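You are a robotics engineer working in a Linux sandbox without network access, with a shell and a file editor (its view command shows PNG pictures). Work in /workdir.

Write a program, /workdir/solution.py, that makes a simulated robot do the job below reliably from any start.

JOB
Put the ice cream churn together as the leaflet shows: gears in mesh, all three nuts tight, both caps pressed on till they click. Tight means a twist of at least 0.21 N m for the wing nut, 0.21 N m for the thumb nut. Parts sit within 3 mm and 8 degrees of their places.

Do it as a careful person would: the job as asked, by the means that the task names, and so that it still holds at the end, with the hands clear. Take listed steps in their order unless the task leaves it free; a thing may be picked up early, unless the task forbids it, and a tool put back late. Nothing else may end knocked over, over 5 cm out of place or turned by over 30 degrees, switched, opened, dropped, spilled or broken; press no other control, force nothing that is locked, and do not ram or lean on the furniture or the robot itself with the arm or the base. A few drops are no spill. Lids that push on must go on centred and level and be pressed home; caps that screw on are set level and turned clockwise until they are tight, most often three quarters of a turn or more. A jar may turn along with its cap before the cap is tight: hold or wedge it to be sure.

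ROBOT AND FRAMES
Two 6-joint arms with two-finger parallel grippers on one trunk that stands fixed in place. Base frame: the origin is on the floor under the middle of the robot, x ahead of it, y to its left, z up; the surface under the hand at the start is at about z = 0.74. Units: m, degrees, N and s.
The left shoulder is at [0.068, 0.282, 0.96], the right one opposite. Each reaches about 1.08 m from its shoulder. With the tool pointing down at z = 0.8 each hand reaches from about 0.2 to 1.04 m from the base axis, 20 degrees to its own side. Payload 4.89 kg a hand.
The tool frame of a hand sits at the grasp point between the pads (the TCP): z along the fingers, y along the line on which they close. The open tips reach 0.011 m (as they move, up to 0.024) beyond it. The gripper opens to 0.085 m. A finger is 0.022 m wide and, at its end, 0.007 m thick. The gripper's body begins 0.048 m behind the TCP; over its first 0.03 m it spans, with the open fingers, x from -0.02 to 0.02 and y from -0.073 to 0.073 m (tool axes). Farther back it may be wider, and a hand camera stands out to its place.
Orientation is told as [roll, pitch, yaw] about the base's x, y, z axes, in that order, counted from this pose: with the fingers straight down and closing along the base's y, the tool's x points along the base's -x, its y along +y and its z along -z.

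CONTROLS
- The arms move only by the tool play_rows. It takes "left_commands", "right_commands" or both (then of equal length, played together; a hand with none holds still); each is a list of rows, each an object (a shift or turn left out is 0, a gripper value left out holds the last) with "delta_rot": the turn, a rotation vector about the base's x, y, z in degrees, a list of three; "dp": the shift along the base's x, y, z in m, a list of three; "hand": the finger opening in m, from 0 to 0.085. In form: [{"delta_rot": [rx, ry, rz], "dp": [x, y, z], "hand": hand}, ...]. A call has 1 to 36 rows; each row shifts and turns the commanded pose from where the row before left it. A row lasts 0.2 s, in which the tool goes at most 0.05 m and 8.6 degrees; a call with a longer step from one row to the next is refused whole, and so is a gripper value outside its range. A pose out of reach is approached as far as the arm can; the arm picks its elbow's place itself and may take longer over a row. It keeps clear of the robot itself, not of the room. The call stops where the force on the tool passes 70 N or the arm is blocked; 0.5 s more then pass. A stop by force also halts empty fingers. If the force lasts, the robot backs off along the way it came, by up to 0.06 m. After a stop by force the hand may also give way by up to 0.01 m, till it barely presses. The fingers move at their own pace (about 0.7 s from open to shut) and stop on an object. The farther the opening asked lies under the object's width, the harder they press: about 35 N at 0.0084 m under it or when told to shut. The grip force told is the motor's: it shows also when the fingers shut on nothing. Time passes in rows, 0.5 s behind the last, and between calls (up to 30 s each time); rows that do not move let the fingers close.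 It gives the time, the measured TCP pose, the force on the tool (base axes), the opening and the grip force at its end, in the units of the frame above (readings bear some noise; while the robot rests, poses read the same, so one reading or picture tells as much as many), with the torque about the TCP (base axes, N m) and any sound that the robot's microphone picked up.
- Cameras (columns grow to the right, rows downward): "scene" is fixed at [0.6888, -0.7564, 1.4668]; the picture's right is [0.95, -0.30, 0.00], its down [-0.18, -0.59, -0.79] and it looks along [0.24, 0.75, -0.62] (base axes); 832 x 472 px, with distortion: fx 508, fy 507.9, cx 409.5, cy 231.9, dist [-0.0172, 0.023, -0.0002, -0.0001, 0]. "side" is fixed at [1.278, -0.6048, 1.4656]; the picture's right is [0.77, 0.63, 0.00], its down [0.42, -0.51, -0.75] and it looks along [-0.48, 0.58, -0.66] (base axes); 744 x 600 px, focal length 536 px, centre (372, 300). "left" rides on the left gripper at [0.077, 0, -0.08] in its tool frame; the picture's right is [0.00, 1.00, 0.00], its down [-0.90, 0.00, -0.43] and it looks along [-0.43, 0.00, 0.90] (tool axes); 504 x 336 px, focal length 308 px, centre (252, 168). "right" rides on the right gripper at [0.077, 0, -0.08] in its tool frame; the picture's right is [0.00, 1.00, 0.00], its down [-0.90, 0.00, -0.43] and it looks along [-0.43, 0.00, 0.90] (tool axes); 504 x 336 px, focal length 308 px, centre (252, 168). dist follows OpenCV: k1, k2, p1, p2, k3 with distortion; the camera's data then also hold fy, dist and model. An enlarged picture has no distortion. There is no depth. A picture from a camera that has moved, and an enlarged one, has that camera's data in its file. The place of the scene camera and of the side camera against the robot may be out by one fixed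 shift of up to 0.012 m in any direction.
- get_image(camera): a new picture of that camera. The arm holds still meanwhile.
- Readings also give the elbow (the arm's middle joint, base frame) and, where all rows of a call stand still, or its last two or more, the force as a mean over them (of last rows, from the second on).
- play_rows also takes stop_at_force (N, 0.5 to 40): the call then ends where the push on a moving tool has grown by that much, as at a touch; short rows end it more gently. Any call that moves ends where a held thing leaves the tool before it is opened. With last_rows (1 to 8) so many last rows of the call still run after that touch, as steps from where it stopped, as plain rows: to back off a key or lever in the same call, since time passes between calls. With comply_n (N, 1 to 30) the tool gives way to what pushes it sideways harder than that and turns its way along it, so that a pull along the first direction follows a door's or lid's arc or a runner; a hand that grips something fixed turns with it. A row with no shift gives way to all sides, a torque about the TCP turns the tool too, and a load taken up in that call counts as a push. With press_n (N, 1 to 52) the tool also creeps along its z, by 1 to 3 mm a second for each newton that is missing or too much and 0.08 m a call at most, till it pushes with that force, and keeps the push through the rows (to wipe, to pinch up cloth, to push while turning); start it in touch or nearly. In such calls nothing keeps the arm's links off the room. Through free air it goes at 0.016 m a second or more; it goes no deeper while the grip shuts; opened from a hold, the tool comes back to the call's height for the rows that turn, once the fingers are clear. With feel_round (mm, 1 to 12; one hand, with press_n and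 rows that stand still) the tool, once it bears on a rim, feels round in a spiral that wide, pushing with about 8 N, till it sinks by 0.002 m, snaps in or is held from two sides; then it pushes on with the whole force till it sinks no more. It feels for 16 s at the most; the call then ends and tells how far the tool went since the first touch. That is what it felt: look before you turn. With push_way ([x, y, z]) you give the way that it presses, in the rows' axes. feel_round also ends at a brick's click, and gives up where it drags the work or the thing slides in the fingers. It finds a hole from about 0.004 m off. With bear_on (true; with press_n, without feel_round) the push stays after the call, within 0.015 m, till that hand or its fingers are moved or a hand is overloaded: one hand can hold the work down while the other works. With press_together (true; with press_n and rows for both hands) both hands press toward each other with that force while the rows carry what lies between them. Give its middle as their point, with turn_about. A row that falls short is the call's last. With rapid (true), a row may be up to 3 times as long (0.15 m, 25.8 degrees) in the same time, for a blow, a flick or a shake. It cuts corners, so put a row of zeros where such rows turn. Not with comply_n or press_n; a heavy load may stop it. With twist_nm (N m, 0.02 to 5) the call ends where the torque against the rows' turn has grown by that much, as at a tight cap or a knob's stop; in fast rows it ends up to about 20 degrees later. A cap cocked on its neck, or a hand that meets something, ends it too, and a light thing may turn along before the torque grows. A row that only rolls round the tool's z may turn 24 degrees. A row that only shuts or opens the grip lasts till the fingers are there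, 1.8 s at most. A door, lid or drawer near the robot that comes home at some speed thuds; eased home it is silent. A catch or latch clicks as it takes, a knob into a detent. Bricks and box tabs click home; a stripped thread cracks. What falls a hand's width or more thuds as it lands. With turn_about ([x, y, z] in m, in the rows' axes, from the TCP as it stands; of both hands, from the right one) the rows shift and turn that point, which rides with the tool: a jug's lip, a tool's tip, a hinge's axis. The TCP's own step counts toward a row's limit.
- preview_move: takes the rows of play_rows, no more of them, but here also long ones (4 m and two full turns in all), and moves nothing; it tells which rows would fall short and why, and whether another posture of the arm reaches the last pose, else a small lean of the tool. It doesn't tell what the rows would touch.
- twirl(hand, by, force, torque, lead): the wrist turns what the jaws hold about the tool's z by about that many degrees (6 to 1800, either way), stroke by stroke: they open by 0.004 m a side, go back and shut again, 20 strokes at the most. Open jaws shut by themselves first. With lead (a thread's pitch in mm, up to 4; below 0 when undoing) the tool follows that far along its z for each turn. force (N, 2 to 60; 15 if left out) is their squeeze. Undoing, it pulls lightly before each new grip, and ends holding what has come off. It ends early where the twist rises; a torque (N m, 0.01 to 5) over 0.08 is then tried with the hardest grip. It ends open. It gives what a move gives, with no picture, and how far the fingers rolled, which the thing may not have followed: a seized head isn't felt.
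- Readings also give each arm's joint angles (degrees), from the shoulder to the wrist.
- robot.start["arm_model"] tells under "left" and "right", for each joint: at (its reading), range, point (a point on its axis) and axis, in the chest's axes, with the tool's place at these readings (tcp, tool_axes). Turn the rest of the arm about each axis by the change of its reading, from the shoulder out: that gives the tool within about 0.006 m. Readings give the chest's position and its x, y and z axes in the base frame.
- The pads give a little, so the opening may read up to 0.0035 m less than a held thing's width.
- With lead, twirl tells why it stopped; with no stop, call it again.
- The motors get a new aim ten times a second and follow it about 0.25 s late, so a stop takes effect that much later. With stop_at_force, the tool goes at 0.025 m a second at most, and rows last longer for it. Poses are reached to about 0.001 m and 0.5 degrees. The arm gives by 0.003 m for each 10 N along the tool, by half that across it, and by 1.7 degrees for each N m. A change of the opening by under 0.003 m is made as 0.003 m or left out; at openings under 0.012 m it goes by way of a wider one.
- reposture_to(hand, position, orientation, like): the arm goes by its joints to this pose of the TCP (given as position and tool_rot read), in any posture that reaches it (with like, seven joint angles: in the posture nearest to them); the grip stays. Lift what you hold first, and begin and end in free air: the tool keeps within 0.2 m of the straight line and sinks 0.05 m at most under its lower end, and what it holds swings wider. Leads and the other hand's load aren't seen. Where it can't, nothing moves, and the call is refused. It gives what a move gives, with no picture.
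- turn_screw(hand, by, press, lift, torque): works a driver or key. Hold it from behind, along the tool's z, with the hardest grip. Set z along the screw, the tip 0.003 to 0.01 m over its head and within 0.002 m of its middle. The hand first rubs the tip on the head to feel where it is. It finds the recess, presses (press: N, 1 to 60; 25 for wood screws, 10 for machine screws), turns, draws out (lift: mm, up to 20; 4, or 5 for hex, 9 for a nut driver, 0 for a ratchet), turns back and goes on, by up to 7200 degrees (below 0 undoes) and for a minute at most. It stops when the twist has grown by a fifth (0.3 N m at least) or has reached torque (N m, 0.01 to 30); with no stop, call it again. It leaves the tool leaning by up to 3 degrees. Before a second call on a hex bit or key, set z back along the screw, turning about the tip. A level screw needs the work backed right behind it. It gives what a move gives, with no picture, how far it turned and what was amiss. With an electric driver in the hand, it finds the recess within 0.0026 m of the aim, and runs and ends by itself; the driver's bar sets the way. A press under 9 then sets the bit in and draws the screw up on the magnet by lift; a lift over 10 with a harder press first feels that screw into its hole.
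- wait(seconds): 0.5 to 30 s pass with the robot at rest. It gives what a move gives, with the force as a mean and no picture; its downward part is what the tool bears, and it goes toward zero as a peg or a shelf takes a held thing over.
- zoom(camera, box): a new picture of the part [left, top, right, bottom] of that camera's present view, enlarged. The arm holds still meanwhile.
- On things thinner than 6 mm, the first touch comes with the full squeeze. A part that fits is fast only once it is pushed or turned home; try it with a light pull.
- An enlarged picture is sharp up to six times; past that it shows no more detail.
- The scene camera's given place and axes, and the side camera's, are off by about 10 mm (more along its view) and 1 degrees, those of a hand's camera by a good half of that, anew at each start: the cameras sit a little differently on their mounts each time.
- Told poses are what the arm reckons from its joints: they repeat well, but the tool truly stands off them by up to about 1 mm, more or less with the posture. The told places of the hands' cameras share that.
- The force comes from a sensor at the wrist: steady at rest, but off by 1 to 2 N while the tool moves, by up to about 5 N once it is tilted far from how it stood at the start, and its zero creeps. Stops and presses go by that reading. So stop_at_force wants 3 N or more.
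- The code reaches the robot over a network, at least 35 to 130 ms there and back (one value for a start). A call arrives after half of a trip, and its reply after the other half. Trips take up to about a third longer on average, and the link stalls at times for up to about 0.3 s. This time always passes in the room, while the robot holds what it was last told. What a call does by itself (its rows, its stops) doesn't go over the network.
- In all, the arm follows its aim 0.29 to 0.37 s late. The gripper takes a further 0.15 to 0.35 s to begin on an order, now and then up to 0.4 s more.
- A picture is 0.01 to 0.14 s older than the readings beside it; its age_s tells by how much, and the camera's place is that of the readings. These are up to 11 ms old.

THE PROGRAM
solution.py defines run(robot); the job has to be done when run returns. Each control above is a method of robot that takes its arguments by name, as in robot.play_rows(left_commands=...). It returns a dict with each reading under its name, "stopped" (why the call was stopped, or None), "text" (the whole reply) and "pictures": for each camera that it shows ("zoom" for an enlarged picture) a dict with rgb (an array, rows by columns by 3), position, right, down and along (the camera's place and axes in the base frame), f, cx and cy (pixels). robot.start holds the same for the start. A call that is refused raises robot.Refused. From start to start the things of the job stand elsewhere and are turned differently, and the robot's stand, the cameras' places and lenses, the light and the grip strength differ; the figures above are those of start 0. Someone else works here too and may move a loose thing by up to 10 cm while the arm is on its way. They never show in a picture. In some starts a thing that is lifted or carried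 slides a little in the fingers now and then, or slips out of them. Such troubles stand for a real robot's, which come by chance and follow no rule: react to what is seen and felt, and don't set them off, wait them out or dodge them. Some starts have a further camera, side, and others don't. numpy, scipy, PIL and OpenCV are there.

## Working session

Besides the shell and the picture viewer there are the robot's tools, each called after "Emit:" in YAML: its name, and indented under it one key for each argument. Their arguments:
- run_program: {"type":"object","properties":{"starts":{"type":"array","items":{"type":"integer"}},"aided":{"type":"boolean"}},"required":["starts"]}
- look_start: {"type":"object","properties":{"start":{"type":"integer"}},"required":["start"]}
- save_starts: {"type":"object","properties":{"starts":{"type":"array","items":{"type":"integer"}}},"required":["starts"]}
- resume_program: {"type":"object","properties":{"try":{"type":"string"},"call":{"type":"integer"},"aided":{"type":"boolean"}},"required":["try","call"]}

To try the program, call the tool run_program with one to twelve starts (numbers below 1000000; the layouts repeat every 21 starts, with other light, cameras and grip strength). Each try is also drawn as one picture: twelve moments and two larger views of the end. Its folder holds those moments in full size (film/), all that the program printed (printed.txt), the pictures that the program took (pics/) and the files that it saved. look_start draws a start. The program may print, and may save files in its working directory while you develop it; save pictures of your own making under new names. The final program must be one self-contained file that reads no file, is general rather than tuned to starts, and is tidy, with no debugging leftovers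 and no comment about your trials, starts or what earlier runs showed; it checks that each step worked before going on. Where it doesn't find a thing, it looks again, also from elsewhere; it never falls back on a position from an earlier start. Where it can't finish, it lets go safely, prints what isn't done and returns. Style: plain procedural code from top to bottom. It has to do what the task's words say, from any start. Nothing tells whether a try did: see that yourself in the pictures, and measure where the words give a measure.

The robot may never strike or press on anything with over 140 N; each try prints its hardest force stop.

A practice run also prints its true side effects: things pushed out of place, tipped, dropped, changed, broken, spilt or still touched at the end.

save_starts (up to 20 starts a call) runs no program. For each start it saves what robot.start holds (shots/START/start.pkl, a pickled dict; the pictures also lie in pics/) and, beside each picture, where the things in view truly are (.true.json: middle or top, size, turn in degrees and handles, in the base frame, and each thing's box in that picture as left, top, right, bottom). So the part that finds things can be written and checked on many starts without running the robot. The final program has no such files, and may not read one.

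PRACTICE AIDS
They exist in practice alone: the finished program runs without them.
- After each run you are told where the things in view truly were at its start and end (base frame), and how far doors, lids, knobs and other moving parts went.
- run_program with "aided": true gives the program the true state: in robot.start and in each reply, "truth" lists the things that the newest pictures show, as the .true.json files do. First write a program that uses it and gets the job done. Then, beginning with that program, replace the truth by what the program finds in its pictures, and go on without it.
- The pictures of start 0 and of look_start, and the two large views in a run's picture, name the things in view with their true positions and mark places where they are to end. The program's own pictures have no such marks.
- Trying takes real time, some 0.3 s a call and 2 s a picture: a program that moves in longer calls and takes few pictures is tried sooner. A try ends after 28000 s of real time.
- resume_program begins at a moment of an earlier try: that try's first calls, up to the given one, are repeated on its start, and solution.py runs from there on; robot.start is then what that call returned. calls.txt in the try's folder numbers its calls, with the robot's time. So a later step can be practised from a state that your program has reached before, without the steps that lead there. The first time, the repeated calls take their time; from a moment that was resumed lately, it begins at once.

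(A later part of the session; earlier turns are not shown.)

```bash
cd /workdir; cat src/60_look.py
```

```text
# ---------------------------------------------------------------- looking at parts

BENCH = ((0.615, 1.12), (-0.6, 0.6))
SURVEY = {"left": ((0.68, 0.05, 0), (0.68, 0.36, 0), (0.8, 0.14, 12), (0.8, 0.38, 12)),
          "right": ((0.68, -0.05, 0), (0.68, -0.36, 0), (0.8, -0.14, 12), (0.8, -0.38, 12))}
LOOSE = ("tub", "frame", "stand", "lid", "can", "crank", "small gear", "large gear", "shaft cap", "grip cap", "grip",
         "thumb nut", "wing nut 1", "wing nut 2")
SEEN = 0.33
END_FOR_END = frame((0, 0, 0.09), (180, 0, 0))
IN_STAND = {"dasher": (0, 0.029, 0.015), "slat 1": (0.025, -0.029, 0.008), "slat 2": (-0.025, -0.029, 0.008)}


def screened(view, name):
    """The view, told which other things may hide the named part."""
    eye, target = view["camera"][:3, 3], body_of(name).mean(0)
    reach = np.linalg.norm(body_of(name) - target, axis=1).max()
    view["screens"] = [(shape_of(other), place) for other, place in scenery(name).items()
                       if segment_distance(body_of(other), eye, target).min() < reach + 0.01]
    return view


def close_up(hand, name, border=0.012):
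    return screened(picture(hand, body_of(name), border), name)


def share_in_sight(hand, tool, name, middle, radius):
    """How much of a part's outline around the middle the camera would see from that pose of the tool."""
    view = dict(now["lens"][hand], camera=camera_at(hand, tool))
    view["fingers"] = finger_mask(view, tool, 0.085)
    shape, pose = shape_of(name), pose_of(name)
    points, _, _, facing = visible_edges(dict(view, margin=-1e4, screens=[]), shape, pose)
    facing &= np.linalg.norm(apply(pose, points) - middle, axis=1) < radius
    return (visible_edges(screened(view, name), shape, pose)[3] & facing).sum() / (facing.sum() + 0.1)


def viewpoint(hand, name, turn, middle, radius):
    """A free pose of the tool with a clear, steep view of a part's spot, as near that turn of the wrist as may be."""
    cloud, best = cloud_of(scenery()), (np.inf, None)
    options = [(abs(swing) / 300 + tilt / 150 + rise * 1.5, swing, tilt, rise)
               for swing in (0, 30, -30, 60, -60, 90, -90) for tilt in (0, 12, 24) for rise in (0.05, 0.09, 0.15, 0.22)]
    for cost, swing, tilt, rise in sorted(options):
        if best[0] < cost:
            break
        tool = tool_pose(middle, arm_heading(hand, tool_pose(middle)) + turn + swing, tilt)
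        tool = raised(hand, shifted(tool, -rise * tool[:3, 2]), 0.0)
        if reachable(hand, tool) and hand_room(hand, tool, 0.085, cloud) > 0.018:
            cost += 1.2 * (1 - share_in_sight(hand, tool, name, middle, radius)) + gap(tool[:3, 3], middle)
            best = min(best, (cost, tool), key=lambda entry: entry[0])
    if best[1] is None:
        raise Trouble("the " + name + " can't be looked at")
    return best[1]


def look_round(hand, name, turns, features=(), border=0.012):
    """Views of a part from several sides: of all of it, or of its features (x, y, z, radius in mm)."""
    body, views = body_of(name), []
    spots = [(apply(pose_of(name), np.array(feature[:3]) * MM), feature[3] * MM) for feature in features]
    for middle, radius in spots or [(np.append(middle_of(name)[:2], body[:, 2].max()), 1.0)]:
        facing = stretch(hand, now["aim"][hand])[1]
        for turn in sorted(turns, reverse=bool(facing < 0)):
            travel(hand, viewpoint(hand, name, turn, middle, radius), 0.085)
            views.append(screened(picture(hand, [middle], radius), name) if spots else close_up(hand, name, border))
    return views


def settle(views, name, half, rises=(0.0,), height=0.0005, lean=0.0, turn=10.0):
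    """Fit a part near its known pose. Returns the pose and the share of its outline that was found."""
    shape = shape_of(name)
    turn *= bool(symmetry_of(name, pose_of(name)))
    pose, _ = search(views, shape, pose_of(name), half, turn, rises)
    return refine(views, shape, pose, (0.003, 0.003, height, lean, lean, min(turn, 4)))


def lost(name, message):
    """The trouble to raise when a part has to be looked for anew."""
    if name not in now["fitted"]:
        now["lost"].add(name)
    return Trouble(message)


def confirm(views, name, half, **allowances):
    """Note the part's pose as the views show it; it must be about where it was."""
    pose, support = settle(views, name, half, **allowances)
    if support < SEEN:
        raise lost(name, "the " + name + " is not where it was")
    if name in now["fitted"]:
        now["parts"].update({other: shifted(pose_of(other), (pose - pose_of(name))[:3, 3] * (1, 1, 0))
                             for other in now["fitted"] if other != name})
    now["parts"][name] = pose


def solve_mount(views, guess):
    """The correction to the camera's told place that makes all views of the gear frame agree."""
    shape = KINDS["frame"][0]
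    marks = np.array([[110, 0, 10], [-110, 0, 10], [0, 0, 10], [0, 20, 10], [0, -20, 10]]) * MM
    seen = []
    for view in views:
        pose, _ = search([view], shape, guess, 0.03, 4, rises=span(0.02, 0.01))
        pose, _ = refine([view], shape, pose, (0.005, 0.005, 0.008, 1, 1, 2))
        seen.append(project(view, apply(pose, marks)))

    def unpack(values):
        return frame(values[:3], values[3:6]), nudged(guess, [*values[6:9], 0, 0, values[9]])

    def misfit(values):
        correction, pose = unpack(values)
        errors = [project(view, apply(pose, marks), view["told"] @ correction) - pixels for view, pixels in zip(views, seen)]
        return np.append(errors, values[8] / 0.003)

    def layout(values):
        correction, pose = unpack(rough + values)
        return [(view, shape, pose, view["told"] @ correction) for view in views]

    loose = np.array([0.003] * 3 + [0.5] * 3 + [0.003] * 3 + [1.0])
    rough = least_squares(misfit, np.zeros(10), loss="soft_l1", x_scale=loose).x
    fine, support = adjust(layout, loose)
    return (*unpack(rough + fine), support)


def calibrate(hand):
    """Find how the hand's camera really sits, and the table's height, by looking at the gear frame and touching it."""
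    middle = now["parts"]["frame"][:3, 3] + (-0.03, 0.02 * SIDE[hand], 0.22)
    facing = arm_heading(hand, tool_pose(middle))
    stations = [((0, 0, 0), facing + turn * SIDE[hand], 0) for turn in (-135, -45, 45, 135)]
    stations += [((-0.02, -0.09, 0), 0, 0), ((-0.02, 0.09, 0), 0, 0), ((-0.12, 0, 0), 0, 20), ((0, 0, 0.1), 0, -10)]
    views = []
    for shift, yaw, tilt in stations:
        travel(hand, raised(hand, tool_pose(middle + shift, yaw, tilt), 0.0), 0.085)
        views.append(picture(hand, body_of("frame"), 0.03))
    correction, pose, support = solve_mount(views, now["parts"]["frame"])
    if support < 0.65:
        raise Trouble("the " + hand + " camera could not be calibrated")
    now["correction"][hand], now["parts"]["frame"], now["table"][hand] = correction, pose, pose[2, 3]
    ends = apply(pose, [(0.085, 0, 0.01), (-0.085, 0, 0.01)])
    rise = touch(hand, "frame", ends[np.argmax(ends[:, 1] * SIDE[hand])], 0.006) - ends[0, 2]
    now["correction"][hand] = inverse(MOUNT) @ frame((0, 0, -rise)) @ MOUNT @ correction
    now["table"][hand] += rise


def free_hands():
    return [hand for hand in SIDE if hand not in now["held"] and not (hand == "left" and "gripper" in now["parts"])]


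def nearer_hand(name):
    return max(free_hands(), key=lambda hand: SIDE[hand] * pose_of(name)[1, 3])


def wide_view(hand, tool):
    """Add a wide view from that pose of the tool, or from as far above it as the things there require."""
    cloud = cloud_of(scenery())
    tool = raised(hand, tool, 0.0)
    while hand_room(hand, tool, 0.085, cloud) < 0.02:
        tool = raised(hand, tool, tool[2, 3] + 0.02)
    travel(hand, tool, 0.085)
    now["views"].append(dict(picture(hand), hand=hand))


def survey():
    """Take wide views of the bench, each time from other places, and of the places where parts were lost."""
    sway = np.sin(now["surveys"] * np.array([2.0, 1.3, 0.9])) * (0.03, 0.04, 15)
    now.update(views=[], surveys=now["surveys"] + 1)
    for hand in free_hands():
        for x, y, tilt in SURVEY[hand]:
            wide_view(hand, tool_pose((x + sway[0], y + sway[1], now["table"][hand] + 0.28), sway[2], tilt))
    for name in sorted(now["lost"] & set(now["parts"])):
        hand = nearer_hand(name)
        middle = np.append(pose_of(name)[:2, 3], now["table"][hand] + 0.2)
        for turn in (-110, 0, 110):
            wide_view(hand, tool_pose(middle, arm_heading(hand, tool_pose(middle)) + turn))


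def sightings(name, start, half, count=6, blocked=True):
    """The likeliest places of a part in the wide views, as (score, pose): the start, shifted by up to half and turned."""
    others = [(shape_of(other), place) for other, place in scenery(*with_load(name), *now["lost"], "gripper").items()]
    for view in now["views"]:
        view.update(screens=others, camera=view["told"] @ now["correction"][view["hand"]])
        view["known"] = known_mask(view, others if toppled(start) else [])
    return candidates(now["views"], shape_of(name, start), symmetry_of(name, start), start, half, others * blocked, count)


def locate(name, middle=np.mean(BENCH, 1), half=np.ptp(BENCH, axis=1) / 2):
    """The likeliest standing place of a part on the bench, as (score, pose)."""
    start = upright(middle[0], middle[1], np.mean(list(now["table"].values())))
    return max(sightings(name, start, half), default=(0.0, None),
               key=lambda entry: entry[0] * calm(now["views"], shape_of(name, start), entry[1]))


def put_in_place(name, pose):
    """Note the pose of a part, and with it of what it carries."""
    if name == "tub":
        pose = upright(*pose[:3, 3], wrap(yaw_of(pose) + 90, 180) - 90)
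        change = pose @ inverse(now["parts"].get("tub", pose))
        now["parts"].update({other: change @ now["parts"][other] for other in with_load(name)[1:]})
        now["seat"] = apply(change, now["seat"])
    if name == "stand":
        now["parts"].update({other: pose @ frame(IN_STAND[other]) for other in now["stowed"]})
    now["parts"][name] = pose
    now["lost"].discard(name)


def take_stock():
    """Find in the wide views the tub and the loose parts: first where they were, else anywhere."""
    missing = []
    for name in LOOSE:
        if name == "tub" or name not in now["fitted"] and name not in now["lost"] and not on_churn(name):
            known = name in now["parts"]
            score, pose = locate(name, pose_of(name)[:3, 3], (0.012, 0.012)) if known else locate(name)
            if name == "tub" and score < 0.5:
                put_in_place(name, max([(score, pose_of(name)), locate(name)], key=lambda entry: entry[0])[1])
            elif score >= (0.5 if known else 0.42):
                put_in_place(name, pose)
            else:
                missing.append(name)
    now["lost"].update(missing)
    for name in [name for name in (*LOOSE, *IN_STAND) if name in now["lost"]]:
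        hunt(name)


# ---------------------------------------------------------------- finding a part that has fallen or was moved

def rests_of(name, spot):
    """The poses in which a part can rest on the spot."""
    turns = [(0, 0, 0)] * (name not in IN_STAND) + RESTS.get(kind_of(name), [[]])[0]
    return [laid(name, frame(turn=turn), spot) for turn in turns]


def merit(views, name, pose):
    """The pose settled on close views with some freedom in all directions, as (merit, pose)."""
    shape = shape_of(name, pose)
    pose, support = refine(views, shape, pose, (0.003, 0.003, 0.001, 2, 2, 4), (9, 6, 4, 3, 2, 1.5, 1.2))
    seen = sum(visible_edges(view, shape, pose)[3].mean() for view in views)
    return support * np.sqrt(likeness(views, shape, pose, "busy") * min(1.0, seen / 0.5)), pose


def swing(views, name, pose, axis, half, shift=0.012):
    """The resting part turned about an axis by up to half, and shifted a little, to lie best on the views' edges."""
    middle = middle_of(name, pose)
    foot = np.append(middle[:2], apply(pose, SKINS[kind_of(name)])[:, 2].min())
    arm = np.linalg.norm(np.cross(body_of(name, pose) - middle, axis), axis=1).max()
    trials = [laid(name, turned(pose, angle * axis), foot) for angle in span(half, min(12.0, np.degrees(0.0025 / arm)))]
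    return max((search(views, shape_of(name, pose), trial, shift, reach=7) for trial in trials), key=lambda entry: entry[1])[0]


def best_lie(views, name, guess):
    """How a part lies near the guess, as close views show it: in any of its rests, or propped on something."""
    foot = np.append(middle_of(name, guess)[:2], apply(guess, SKINS[kind_of(name)])[:, 2].min())
    poses = [swing(views, name, rest, UP, symmetry_of(name, rest) / 2, 0.022) for rest in rests_of(name, foot)]
    poses.append(swing(views, name, guess, UP, 10))
    fits = [merit(views, name, pose) for pose in poses]
    for score, pose in sorted(fits, key=lambda entry: -entry[0])[:2]:
        for half in (32, 12):
            for axis in range(3):
                pose = swing(views, name, pose, pose[:3, axis], half)
        score, pose = merit(views, name, pose)
        fits.append((score - 0.05, pose))
    score, pose = max(fits, key=lambda entry: entry[0])
    if kind_of(name) == "slat" and lean_of(pose) > 95:
        pose = pose @ END_FOR_END
    return score, upright(*pose[:3, 3], yaw_of(pose)) if lean_of(pose) < 5 else pose


def is_twin(name, pose):
    """Whether the other part of the same kind is known to be there."""
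    return any(kind_of(other) == kind_of(name) and np.linalg.norm(middle_of(other) - middle_of(name, pose)) < 0.012
               for other in scenery(name, *now["lost"]))


def inspect(name, guess):
    """Look closely at where a part may be, and note how it lies there. Returns the merit of that."""
    now["parts"][name] = guess
    views = look_round(nearer_hand(name), name, (-110, 0, 110), border=0.022)
    score, now["parts"][name] = best_lie(views, name, guess)
    return 0.0 if is_twin(name, pose_of(name)) else score


def due():
    """The part that the leaflet asks for next."""
    return next(name for name in SEATS if name not in now["fitted"])


def sightings_off_bench(name):
    """Sightings of a lost part on top of the stand or the churn, in its slot in the stand, or on its seat."""
    tub, found = pose_of("tub")[:3, 3], []
    tops = [(tub + height * UP, 0.13) for height in (0.134, 0.16) if height < 0.15 or "frame" in now["fitted"]]
    homes = [shifted(seat_of(name), SEATS[name][2] * MM * UP)] if name == due() else []
    if "stand" in now["parts"]:
        tops.append((pose_of("stand")[:3, 3] + 0.024 * UP, 0.07))
        homes += [pose_of("stand") @ frame(IN_STAND[name])] if name in IN_STAND else []
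    for spot, half in tops:
        for rest in rests_of(name, spot) if gap(spot, pose_of(name)[:3, 3]) < 0.25 else ():
            found += [(0.8 * score, pose) for score, pose in sightings(name, rest, (half, half), 4)
                      if abs(part_room(name, pose, scenery(name))) < 0.005]
    return found + [(score + 0.1, pose) for home in homes for score, pose in sightings(name, home, (0.004, 0.004), 1, False)]


def guesses(name):
    """Where the wide views suggest that a lost part is, likeliest first."""
    table, areas = np.mean(list(now["table"].values())), [np.array(BENCH) + (-0.02, 0.02)]
    if name in now["parts"]:
        areas.append(np.clip(pose_of(name)[:2, 3:] + (-0.15, 0.15), areas[0][:, :1], areas[0][:, 1:]))
    found = [entry for area in areas for rest in rests_of(name, np.append(area.mean(1), table))
             for entry in sightings(name, rest, np.ptp(area, axis=1) / 2, 5)]
    if name in now["parts"] and name in SEATS:
        found += sightings_off_bench(name)

    def weight(entry):
        middle = middle_of(name, entry[1])
        doubts = sum(kind == kind_of(name) and gap(place, middle) < 0.015 for kind, place in now["refuted"])
        distance = gap(middle, pose_of(name)[:3, 3]) if name in now["parts"] else 0.0
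        return entry[0] * calm(now["views"], shape_of(name, entry[1]), entry[1]) * 0.7 ** doubts / (1 + distance ** 2 / 0.2)

    picked = []
    for _, pose in sorted(found, key=lambda entry: -weight(entry)):
        if not is_twin(name, pose) and all(np.linalg.norm(middle_of(name, pose) - middle_of(name, other)) > 0.02 for other in picked):
            picked.append(pose)
    return picked


def hunt(name):
    """Look closely at the likeliest places of a lost part, one after another, until it is clearly seen."""
    last, best = now["parts"].get(name), (0.5, None)
    for guess in guesses(name)[:4]:
        try:
            best = max(best, (inspect(name, guess), now["parts"][name]), key=lambda entry: entry[0])
        except Trouble as trouble:
            print("Trouble:", trouble)
        if best[0] > 0.6:
            break
        now["refuted"].append((kind_of(name), middle_of(name, guess)))
    now["parts"].pop(name, None)
    if best[1] is not None:
        put_in_place(name, best[1])
    elif last is not None:
        now["parts"][name] = last
```

```bash
cd /workdir; cat src/70_handle.py
```

```text
# ---------------------------------------------------------------- taking hold of parts

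ALL_ROUND = range(0, 360, 15)
TILTS = sorted(range(-56, 57, 8), key=abs)


def pad_places(height, turns, along=(0,), across=(0,), slant=0.0):
    """Where the middle between the pads may lie on a part (mm), for these turns of the hand against it."""
    return [frame(turn=(0, 0, turn)) @ frame(np.array([x, y, height]) * MM, (-slant * np.sign(y), 0, 0))
            for turn in turns for x in along for y in across]


# kind: places for the pads, how far below them the finger tips may go, width, room for the open fingers (mm)
GRIPS = {
    "tub": (pad_places(121, (0, 20, -20, 40, -40, 180, 160, 200, 140, 220), across=(88.5, -88.5), slant=5.6), 15, 11, 29),
    "can": (pad_places(109, ALL_ROUND, across=(46.5, -46.5)), 11, 4, 16),
    "dasher": (pad_places(126, ALL_ROUND), 14, 10, 24),
    "slat": (pad_places(83, (0, 180), along=(0, 3, -3, 5, -5)), 9, 6, 12),
    "lid": (pad_places(18, ALL_ROUND), 6.5, 27.6, 16),
    "frame": (pad_places(6, (0, 180)), 4, 40, 18),
    "wing nut": (pad_places(6, (0, 180)), 3.5, 16, 14),
    "large gear": (pad_places(15, (0, 90, 180, 270)), 4.5, 22, 16),
    "small gear": (pad_places(28, ALL_ROUND), 9, 27.4, 14),
    "crank": (pad_places(6, (0, 180)), 4, 29.7, 14),
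    "shaft cap": (pad_places(8, ALL_ROUND), 5, 17.8, 14),
    "grip cap": (pad_places(8, ALL_ROUND), 5, 17.8, 14),
    "thumb nut": (pad_places(10, ALL_ROUND), 6.5, 26.4, 14),
    "grip": (pad_places(27, ALL_ROUND), 9, 23.7, 14),
}
# how far (degrees) a keyed part is turned to and fro where it does not go on at once
TWIDDLE = {"large gear": 5.0, "small gear": 3.0, "crank": 2.0}


# kind: the points (x and z, mm) at which it is pinched when it has fallen over
PINCHES = {
    "can": [(0, 107)], "dasher": [(0, 95)], "slat": [(0, 76), (0, 62), (0, 48)], "lid": [(0, 18)], "frame": [(50, 28)],
    "wing nut": [(0, 13)], "large gear": [(0, 5)], "small gear": [(0, 27)], "crank": [(66, 30)],
    "shaft cap": [(0, 8)], "grip cap": [(0, 8)], "thumb nut": [(0, 9)], "grip": [(0, 24)],
}
STEEPEST = 66


def hinge_of(pose):
    """The level axis about which a fallen part has tipped over."""
    return heading(bearing(pose[:3, 0] if lean_of(pose) > 170 else np.cross(UP, pose[:3, 2])))


def grip_of(name):
    """A part's entry in GRIPS; for a fallen part one with the closing line level, about which it can be turned up."""
    if not fallen(name):
        return GRIPS[kind_of(name)]
    pose = now["parts"][name]
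    body, places = apply(pose, SKINS[kind_of(name)]), []
    for x, z in PINCHES[kind_of(name)]:
        middle = apply(pose, np.array([x, 0, z]) * MM)
        middle[2] = max(middle[2], body[:, 2].min() + 0.0085)
        places += [upright(*middle, bearing(hinge_of(pose)) + turn) for turn in (90, -90)]
    local = apply(inverse(places[0]), body)
    width = np.ptp(local[np.hypot(local[:, 0], local[:, 2]) < 0.0085, 1])
    return [inverse(pose) @ place for place in places], 7, width / MM, 14


def width_of(name):
    return grip_of(name)[2] * MM


def opening_for(name):
    return width_of(name) + grip_of(name)[3] * MM


def grasps(name, tilt):
    """The poses of the tool, in a part's frame, that hold it with that tilt about the closing line."""
    places, below, width, _ = grip_of(name)
    tool = tool_pose((0, 0, 0), 0, tilt) @ frame((0, 0, 0.007 - tip_reach(width * MM)))
    lowest = apply(tool, [(x, 0, tip_reach(width * MM)) for x in (0.011, -0.011)])[:, 2].min()
    return [place @ shifted(tool, (-below * MM - lowest) * UP) for place in places]


def slant_of(tool):
    """How far (degrees) the tool points off straight down."""
    return 180 - lean_of(tool)


def way_in(name, tool):
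    """The shift, back along the fingers, from a grasp to well above the part."""
    return tool[:3, 2] * (body_of(name)[:, 2].max() + 0.04 - tool[2, 3]) / tool[2, 2]


def station_cost(hand, tool, opening, cloud, ways, memory):
    """How awkward it is for the hand to be at a pose and to leave it by each of the shifts; infinite if it can't."""
    key = (opening, *np.round(tool[:3].ravel(), 4))
    if key not in memory:
        memory[key] = np.inf
        tools = [tool] + [shifted(tool, share * way) for way in ways for share in (0.4, 1)]
        if slant_of(tool) < STEEPEST and reachable(hand, tool) and reachable(hand, tools[2]):
            room = min(hand_room(hand, other, opening, cloud) for other in tools)
            if room > 0.0005:
                memory[key] = (max(0.0, 1 - room / 0.012) ** 2 * 3 + (stretch(hand, tool)[1] / 150) ** 2 / 2
                               + slant_of(tool) / 24 + (slant_of(tool) / 50) ** 4)
    return memory[key]


def plan_grasp(hand, name, goals, depth, places):
    """The least awkward way to take the part, lift it straight up, and lower it by depth to one of the goals.

    Returns (cost, tool in the part's frame, goal); the cost is infinite if there is no way."""
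    cloud, memory, best = cloud_of(places), {}, (np.inf, None, None)
    wide, narrow = opening_for(name), width_of(name) + 0.01
    for tilt in TILTS:
        for grasp in grasps(name, tilt):
            tool, slants = pose_of(name) @ grasp, [slant_of(goal @ grasp) for goal in goals]
            if min(slants) < STEEPEST and (slant_of(tool) + min(slants)) / 24 < best[0]:
                cost = station_cost(hand, tool, wide, cloud, (0.025 * UP, way_in(name, tool)), memory)
                for goal in goals if cost + min(slants) / 24 < best[0] else ():
                    total = cost + station_cost(hand, goal @ grasp, narrow, cloud, [depth * UP], memory)
                    best = min(best, (total, grasp, goal), key=lambda entry: entry[0])
    return best


def equivalents(name, pose, step=15):
    """The poses in which the part looks the same."""
    return [pose @ upright(0, 0, 0, turn) for turn in range(0, 360, KINDS[kind_of(name)][1] or step)]


def shut_on(hand, name):
    if abs(set_jaws(hand, 0.0) - width_of(name)) > 0.003:
        print('  MISS',now["opening"][hand],width_of(name))
        set_jaws(hand, opening_for(name))
        raise lost(name, "the hand missed the " + name)


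def seize(hand, name, goals, depth):
    """Take hold of a part so that it can be lowered by depth to one of the goals. Returns that goal."""
    confirm(look_round(hand, name, (-70, 70)), name, 0.008)
    cost, grasp, goal = plan_grasp(hand, name, goals, depth, scenery(*with_load(name)))
    if np.isinf(cost):
        raise Trouble("there is no room to take the " + name)
    way = way_in(name, pose_of(name) @ grasp)
    travel(hand, raised(hand, shifted(pose_of(name) @ grasp, way), 0.0), opening_for(name))
    confirm([close_up(hand, name)], name, 0.004, height=0.0, turn=0.0)
    tool = pose_of(name) @ grasp
    move(hand, raised(hand, shifted(tool, way), 0.0), shifted(tool, -0.025 * tool[:3, 2]))
    if go(hand, tool, stop_at_force=8):
        if np.linalg.norm((now["tool"][hand] - tool)[:3, 3]) > 0.003:
            move(hand, raised(hand, shifted(tool, way), 0.0))
            raise lost(name, "the hand met something at the " + name)
        tool = shifted(tool, (now["tool"][hand][2, 3] + 0.001 - tool[2, 3]) * UP)
    trim(hand, tool)
    shut_on(hand, name)
    return goal


def take(hand, name, goals, depth):
    """Pick a part up and note how it sits in the fingers. Returns the goal that it can be lowered to."""
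    goal = seize(hand, name, goals, depth)
    view, turn = close_up(hand, name, 0.016), 2 * bool(symmetry_of(name, pose_of(name)))
    pose, _ = refine([view], shape_of(name), pose_of(name), (0.001, 0.001, 0, 0, 0, turn), (8, 6, 4, 3, 2, 1.5, 1.2))
    now["stowed"].discard(name)
    now["held"][hand] = (name, inverse(now["tool"][hand]) @ pose)
    now["bias"][hand] = slide(hand, view, np.zeros(6))
    move(hand, shifted(now["aim"][hand], 0.025 * UP), step=0.01)
    check_grip(hand)
    return goal


def check_grip(hand):
    """Make sure that the fingers still hold the part; if not, it is taken to lie somewhere below."""
    name = now["held"][hand][0]
    if now["opening"][hand] < width_of(name) - 0.003:
        now["parts"][name] = upright(*pose_of(name)[:2, 3], now["table"][hand])
        del now["held"][hand]
        raise lost(name, "the " + name + " has slipped out of the fingers")


def slid(hand, values):
    """The held part's place in the tool's frame after it slid along the pads and turned between them."""
    pads = (0, 0, tip_reach(now["opening"][hand]) - 0.006)
    return nudged(now["held"][hand][1], values, pads)


def slide(hand, view, start):
    """The values for slid(), near the start, that the view shows, and the share of the outline that was found."""
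    shape, tool = shape_of(now["held"][hand][0]), now["tool"][hand]
    values, support = adjust(lambda values: [(view, shape, tool @ slid(hand, values + start), view["camera"])],
                             (0.0015, 0.0003, 0.0015, 0.2, 1.5, 0.3), (6, 4, 3, 2, 1.5, 1.2))
    return values + start, support


def likely_slides(hand, view):
    """Values for slid() at which the held part lies well on the view's edges, best first."""
    shape, tool, found = shape_of(now["held"][hand][0]), now["tool"][hand], []
    moves = np.stack(np.meshgrid(span(0.012, 0.0006), 0.0, span(0.015, 0.0006)), -1).reshape(-1, 3)
    reach = max(2, int(round(0.0006 * view["f"] / 0.12)))
    for pitch in span(24, 1.5):
        total, count = scan(view, shape, tool @ slid(hand, (0, 0, 0, 0, pitch, 0)), moves @ tool[:3, :3].T, reach)
        score = total / np.maximum(count, 0.8 * count.max() + 1)
        found.append((score.max(), np.array([*moves[score.argmax()], 0, pitch, 0])))
    return [values for _, values in sorted(found, key=lambda entry: -entry[0])]


def regard(hand):
    """Look whether the held part has slid in the fingers, and note how it sits now. A slat shows only its edge."""
    check_grip(hand)
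    name = now["held"][hand][0]
    if kind_of(name) == "slat":
        return
    view, (bias, clear) = close_up(hand, name, 0.016), now["bias"][hand]
    values, support = slide(hand, view, bias)
    if support < 0.85 * clear:
        sags = [bias + np.append(-drop * now["tool"][hand][2, :3], (0, 0, 0)) for drop in (0.003, 0.006, 0.009)]
        fits = [slide(hand, view, start) for start in sags + likely_slides(hand, view)[:5]]
        values, support = max([(values, support + 0.03), *fits], key=lambda entry: entry[1] - 0.005 * abs(entry[0][4]))
    if support < 0.55 * clear:
        raise Trouble("the " + name + " sits askew in the fingers")
    tool, (points, _, _, shown) = now["tool"][hand], visible_edges(view, shape_of(name), pose_of(name))
    before, after = (project(view, apply(tool @ slid(hand, state), points[shown])) for state in (bias, values))
    across = np.sqrt(np.mean(np.sum((after - before) ** 2, 1))) * 0.12 / view["f"]
    if across > 0.0005 or np.linalg.norm((values - bias)[:3]) > 0.0015:
        now["held"][hand] = (name, slid(hand, values - bias))


def tool_for(hand, pose):
    """The tool's pose that puts the held part at the pose."""
    return pose @ inverse(now["held"][hand][1])


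def peck(hand, goal, height, phase):
    """Lower the held part to the goal; where it comes down on something too soon, lift it and try again beside that.

    Returns how far above the goal it ended."""
    name, centre, lowest, count = now["held"][hand][0], goal, np.inf, 0
    while count < 20:
        turn = TWIDDLE.get(name, 0.0) * (0, 0, 1, -1, 0, 2, -2)[count % 7]
        trial = nudged(centre, [*(0.00045 * np.sqrt(count) * heading(phase + 137.5 * count)), 0, 0, turn])
        above = tool_for(hand, shifted(trial, min(height, lowest + 0.003) * UP))
        move(hand, raised(hand, now["aim"][hand], above[2, 3]), above)
        trim(hand, above, tries=2)
        touched = go(hand, tool_for(hand, shifted(trial, -0.005 * UP)), stop_at_force=4)
        check_grip(hand)
        if not touched:
            raise Trouble("there is nothing under the " + name)
        left = pose_of(name)[2, 3] - goal[2, 3]
        if left < 0.002:
            break
        centre, count = (trial, 1) if left < lowest - 0.004 else (centre, count + 1)
        lowest = left
    return left


def lower(hand, goal, depth):
    """Bring the held part over the goal and lower it there."""
    slack = 0.012 if kind_of(now["held"][hand][0]) == "slat" else np.clip(depth / 5, 0.0035, 0.013)
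    for phase in (0, 70):
        travel(hand, tool_for(hand, shifted(goal, (depth + 0.004) * UP)))
        regard(hand)
        if peck(hand, goal, depth + 0.004, phase) < slack:
            return
    raise Trouble("the " + now["held"][hand][0] + " does not go in")


def put_down(hand, goal):
    """Lower the held part onto the bench at the goal, until it or the fingers touch."""
    travel(hand, tool_for(hand, shifted(goal, 0.03 * UP)))
    check_grip(hand)
    go(hand, tool_for(hand, shifted(goal, -0.01 * UP)), stop_at_force=4)
    move(hand, shifted(now["tool"][hand], 0.0005 * UP))


def loosen(hand, opening):
    """Open the fingers; the part stays where it is."""
    name, pose = now["held"][hand][0], pose_of(now["held"][hand][0])
    now["parts"][name] = upright(*pose[:3, 3], yaw_of(pose)) if not toppled(pose) else pose
    del now["held"][hand]
    set_jaws(hand, opening)


def let_go(hand):
    """Open the fingers and take them up, clear of the part."""
    name = now["held"][hand][0]
    loosen(hand, width_of(name) + 0.01)
    move(hand, raised(hand, now["aim"][hand], body_of(name)[:, 2].max() + 0.04))
```

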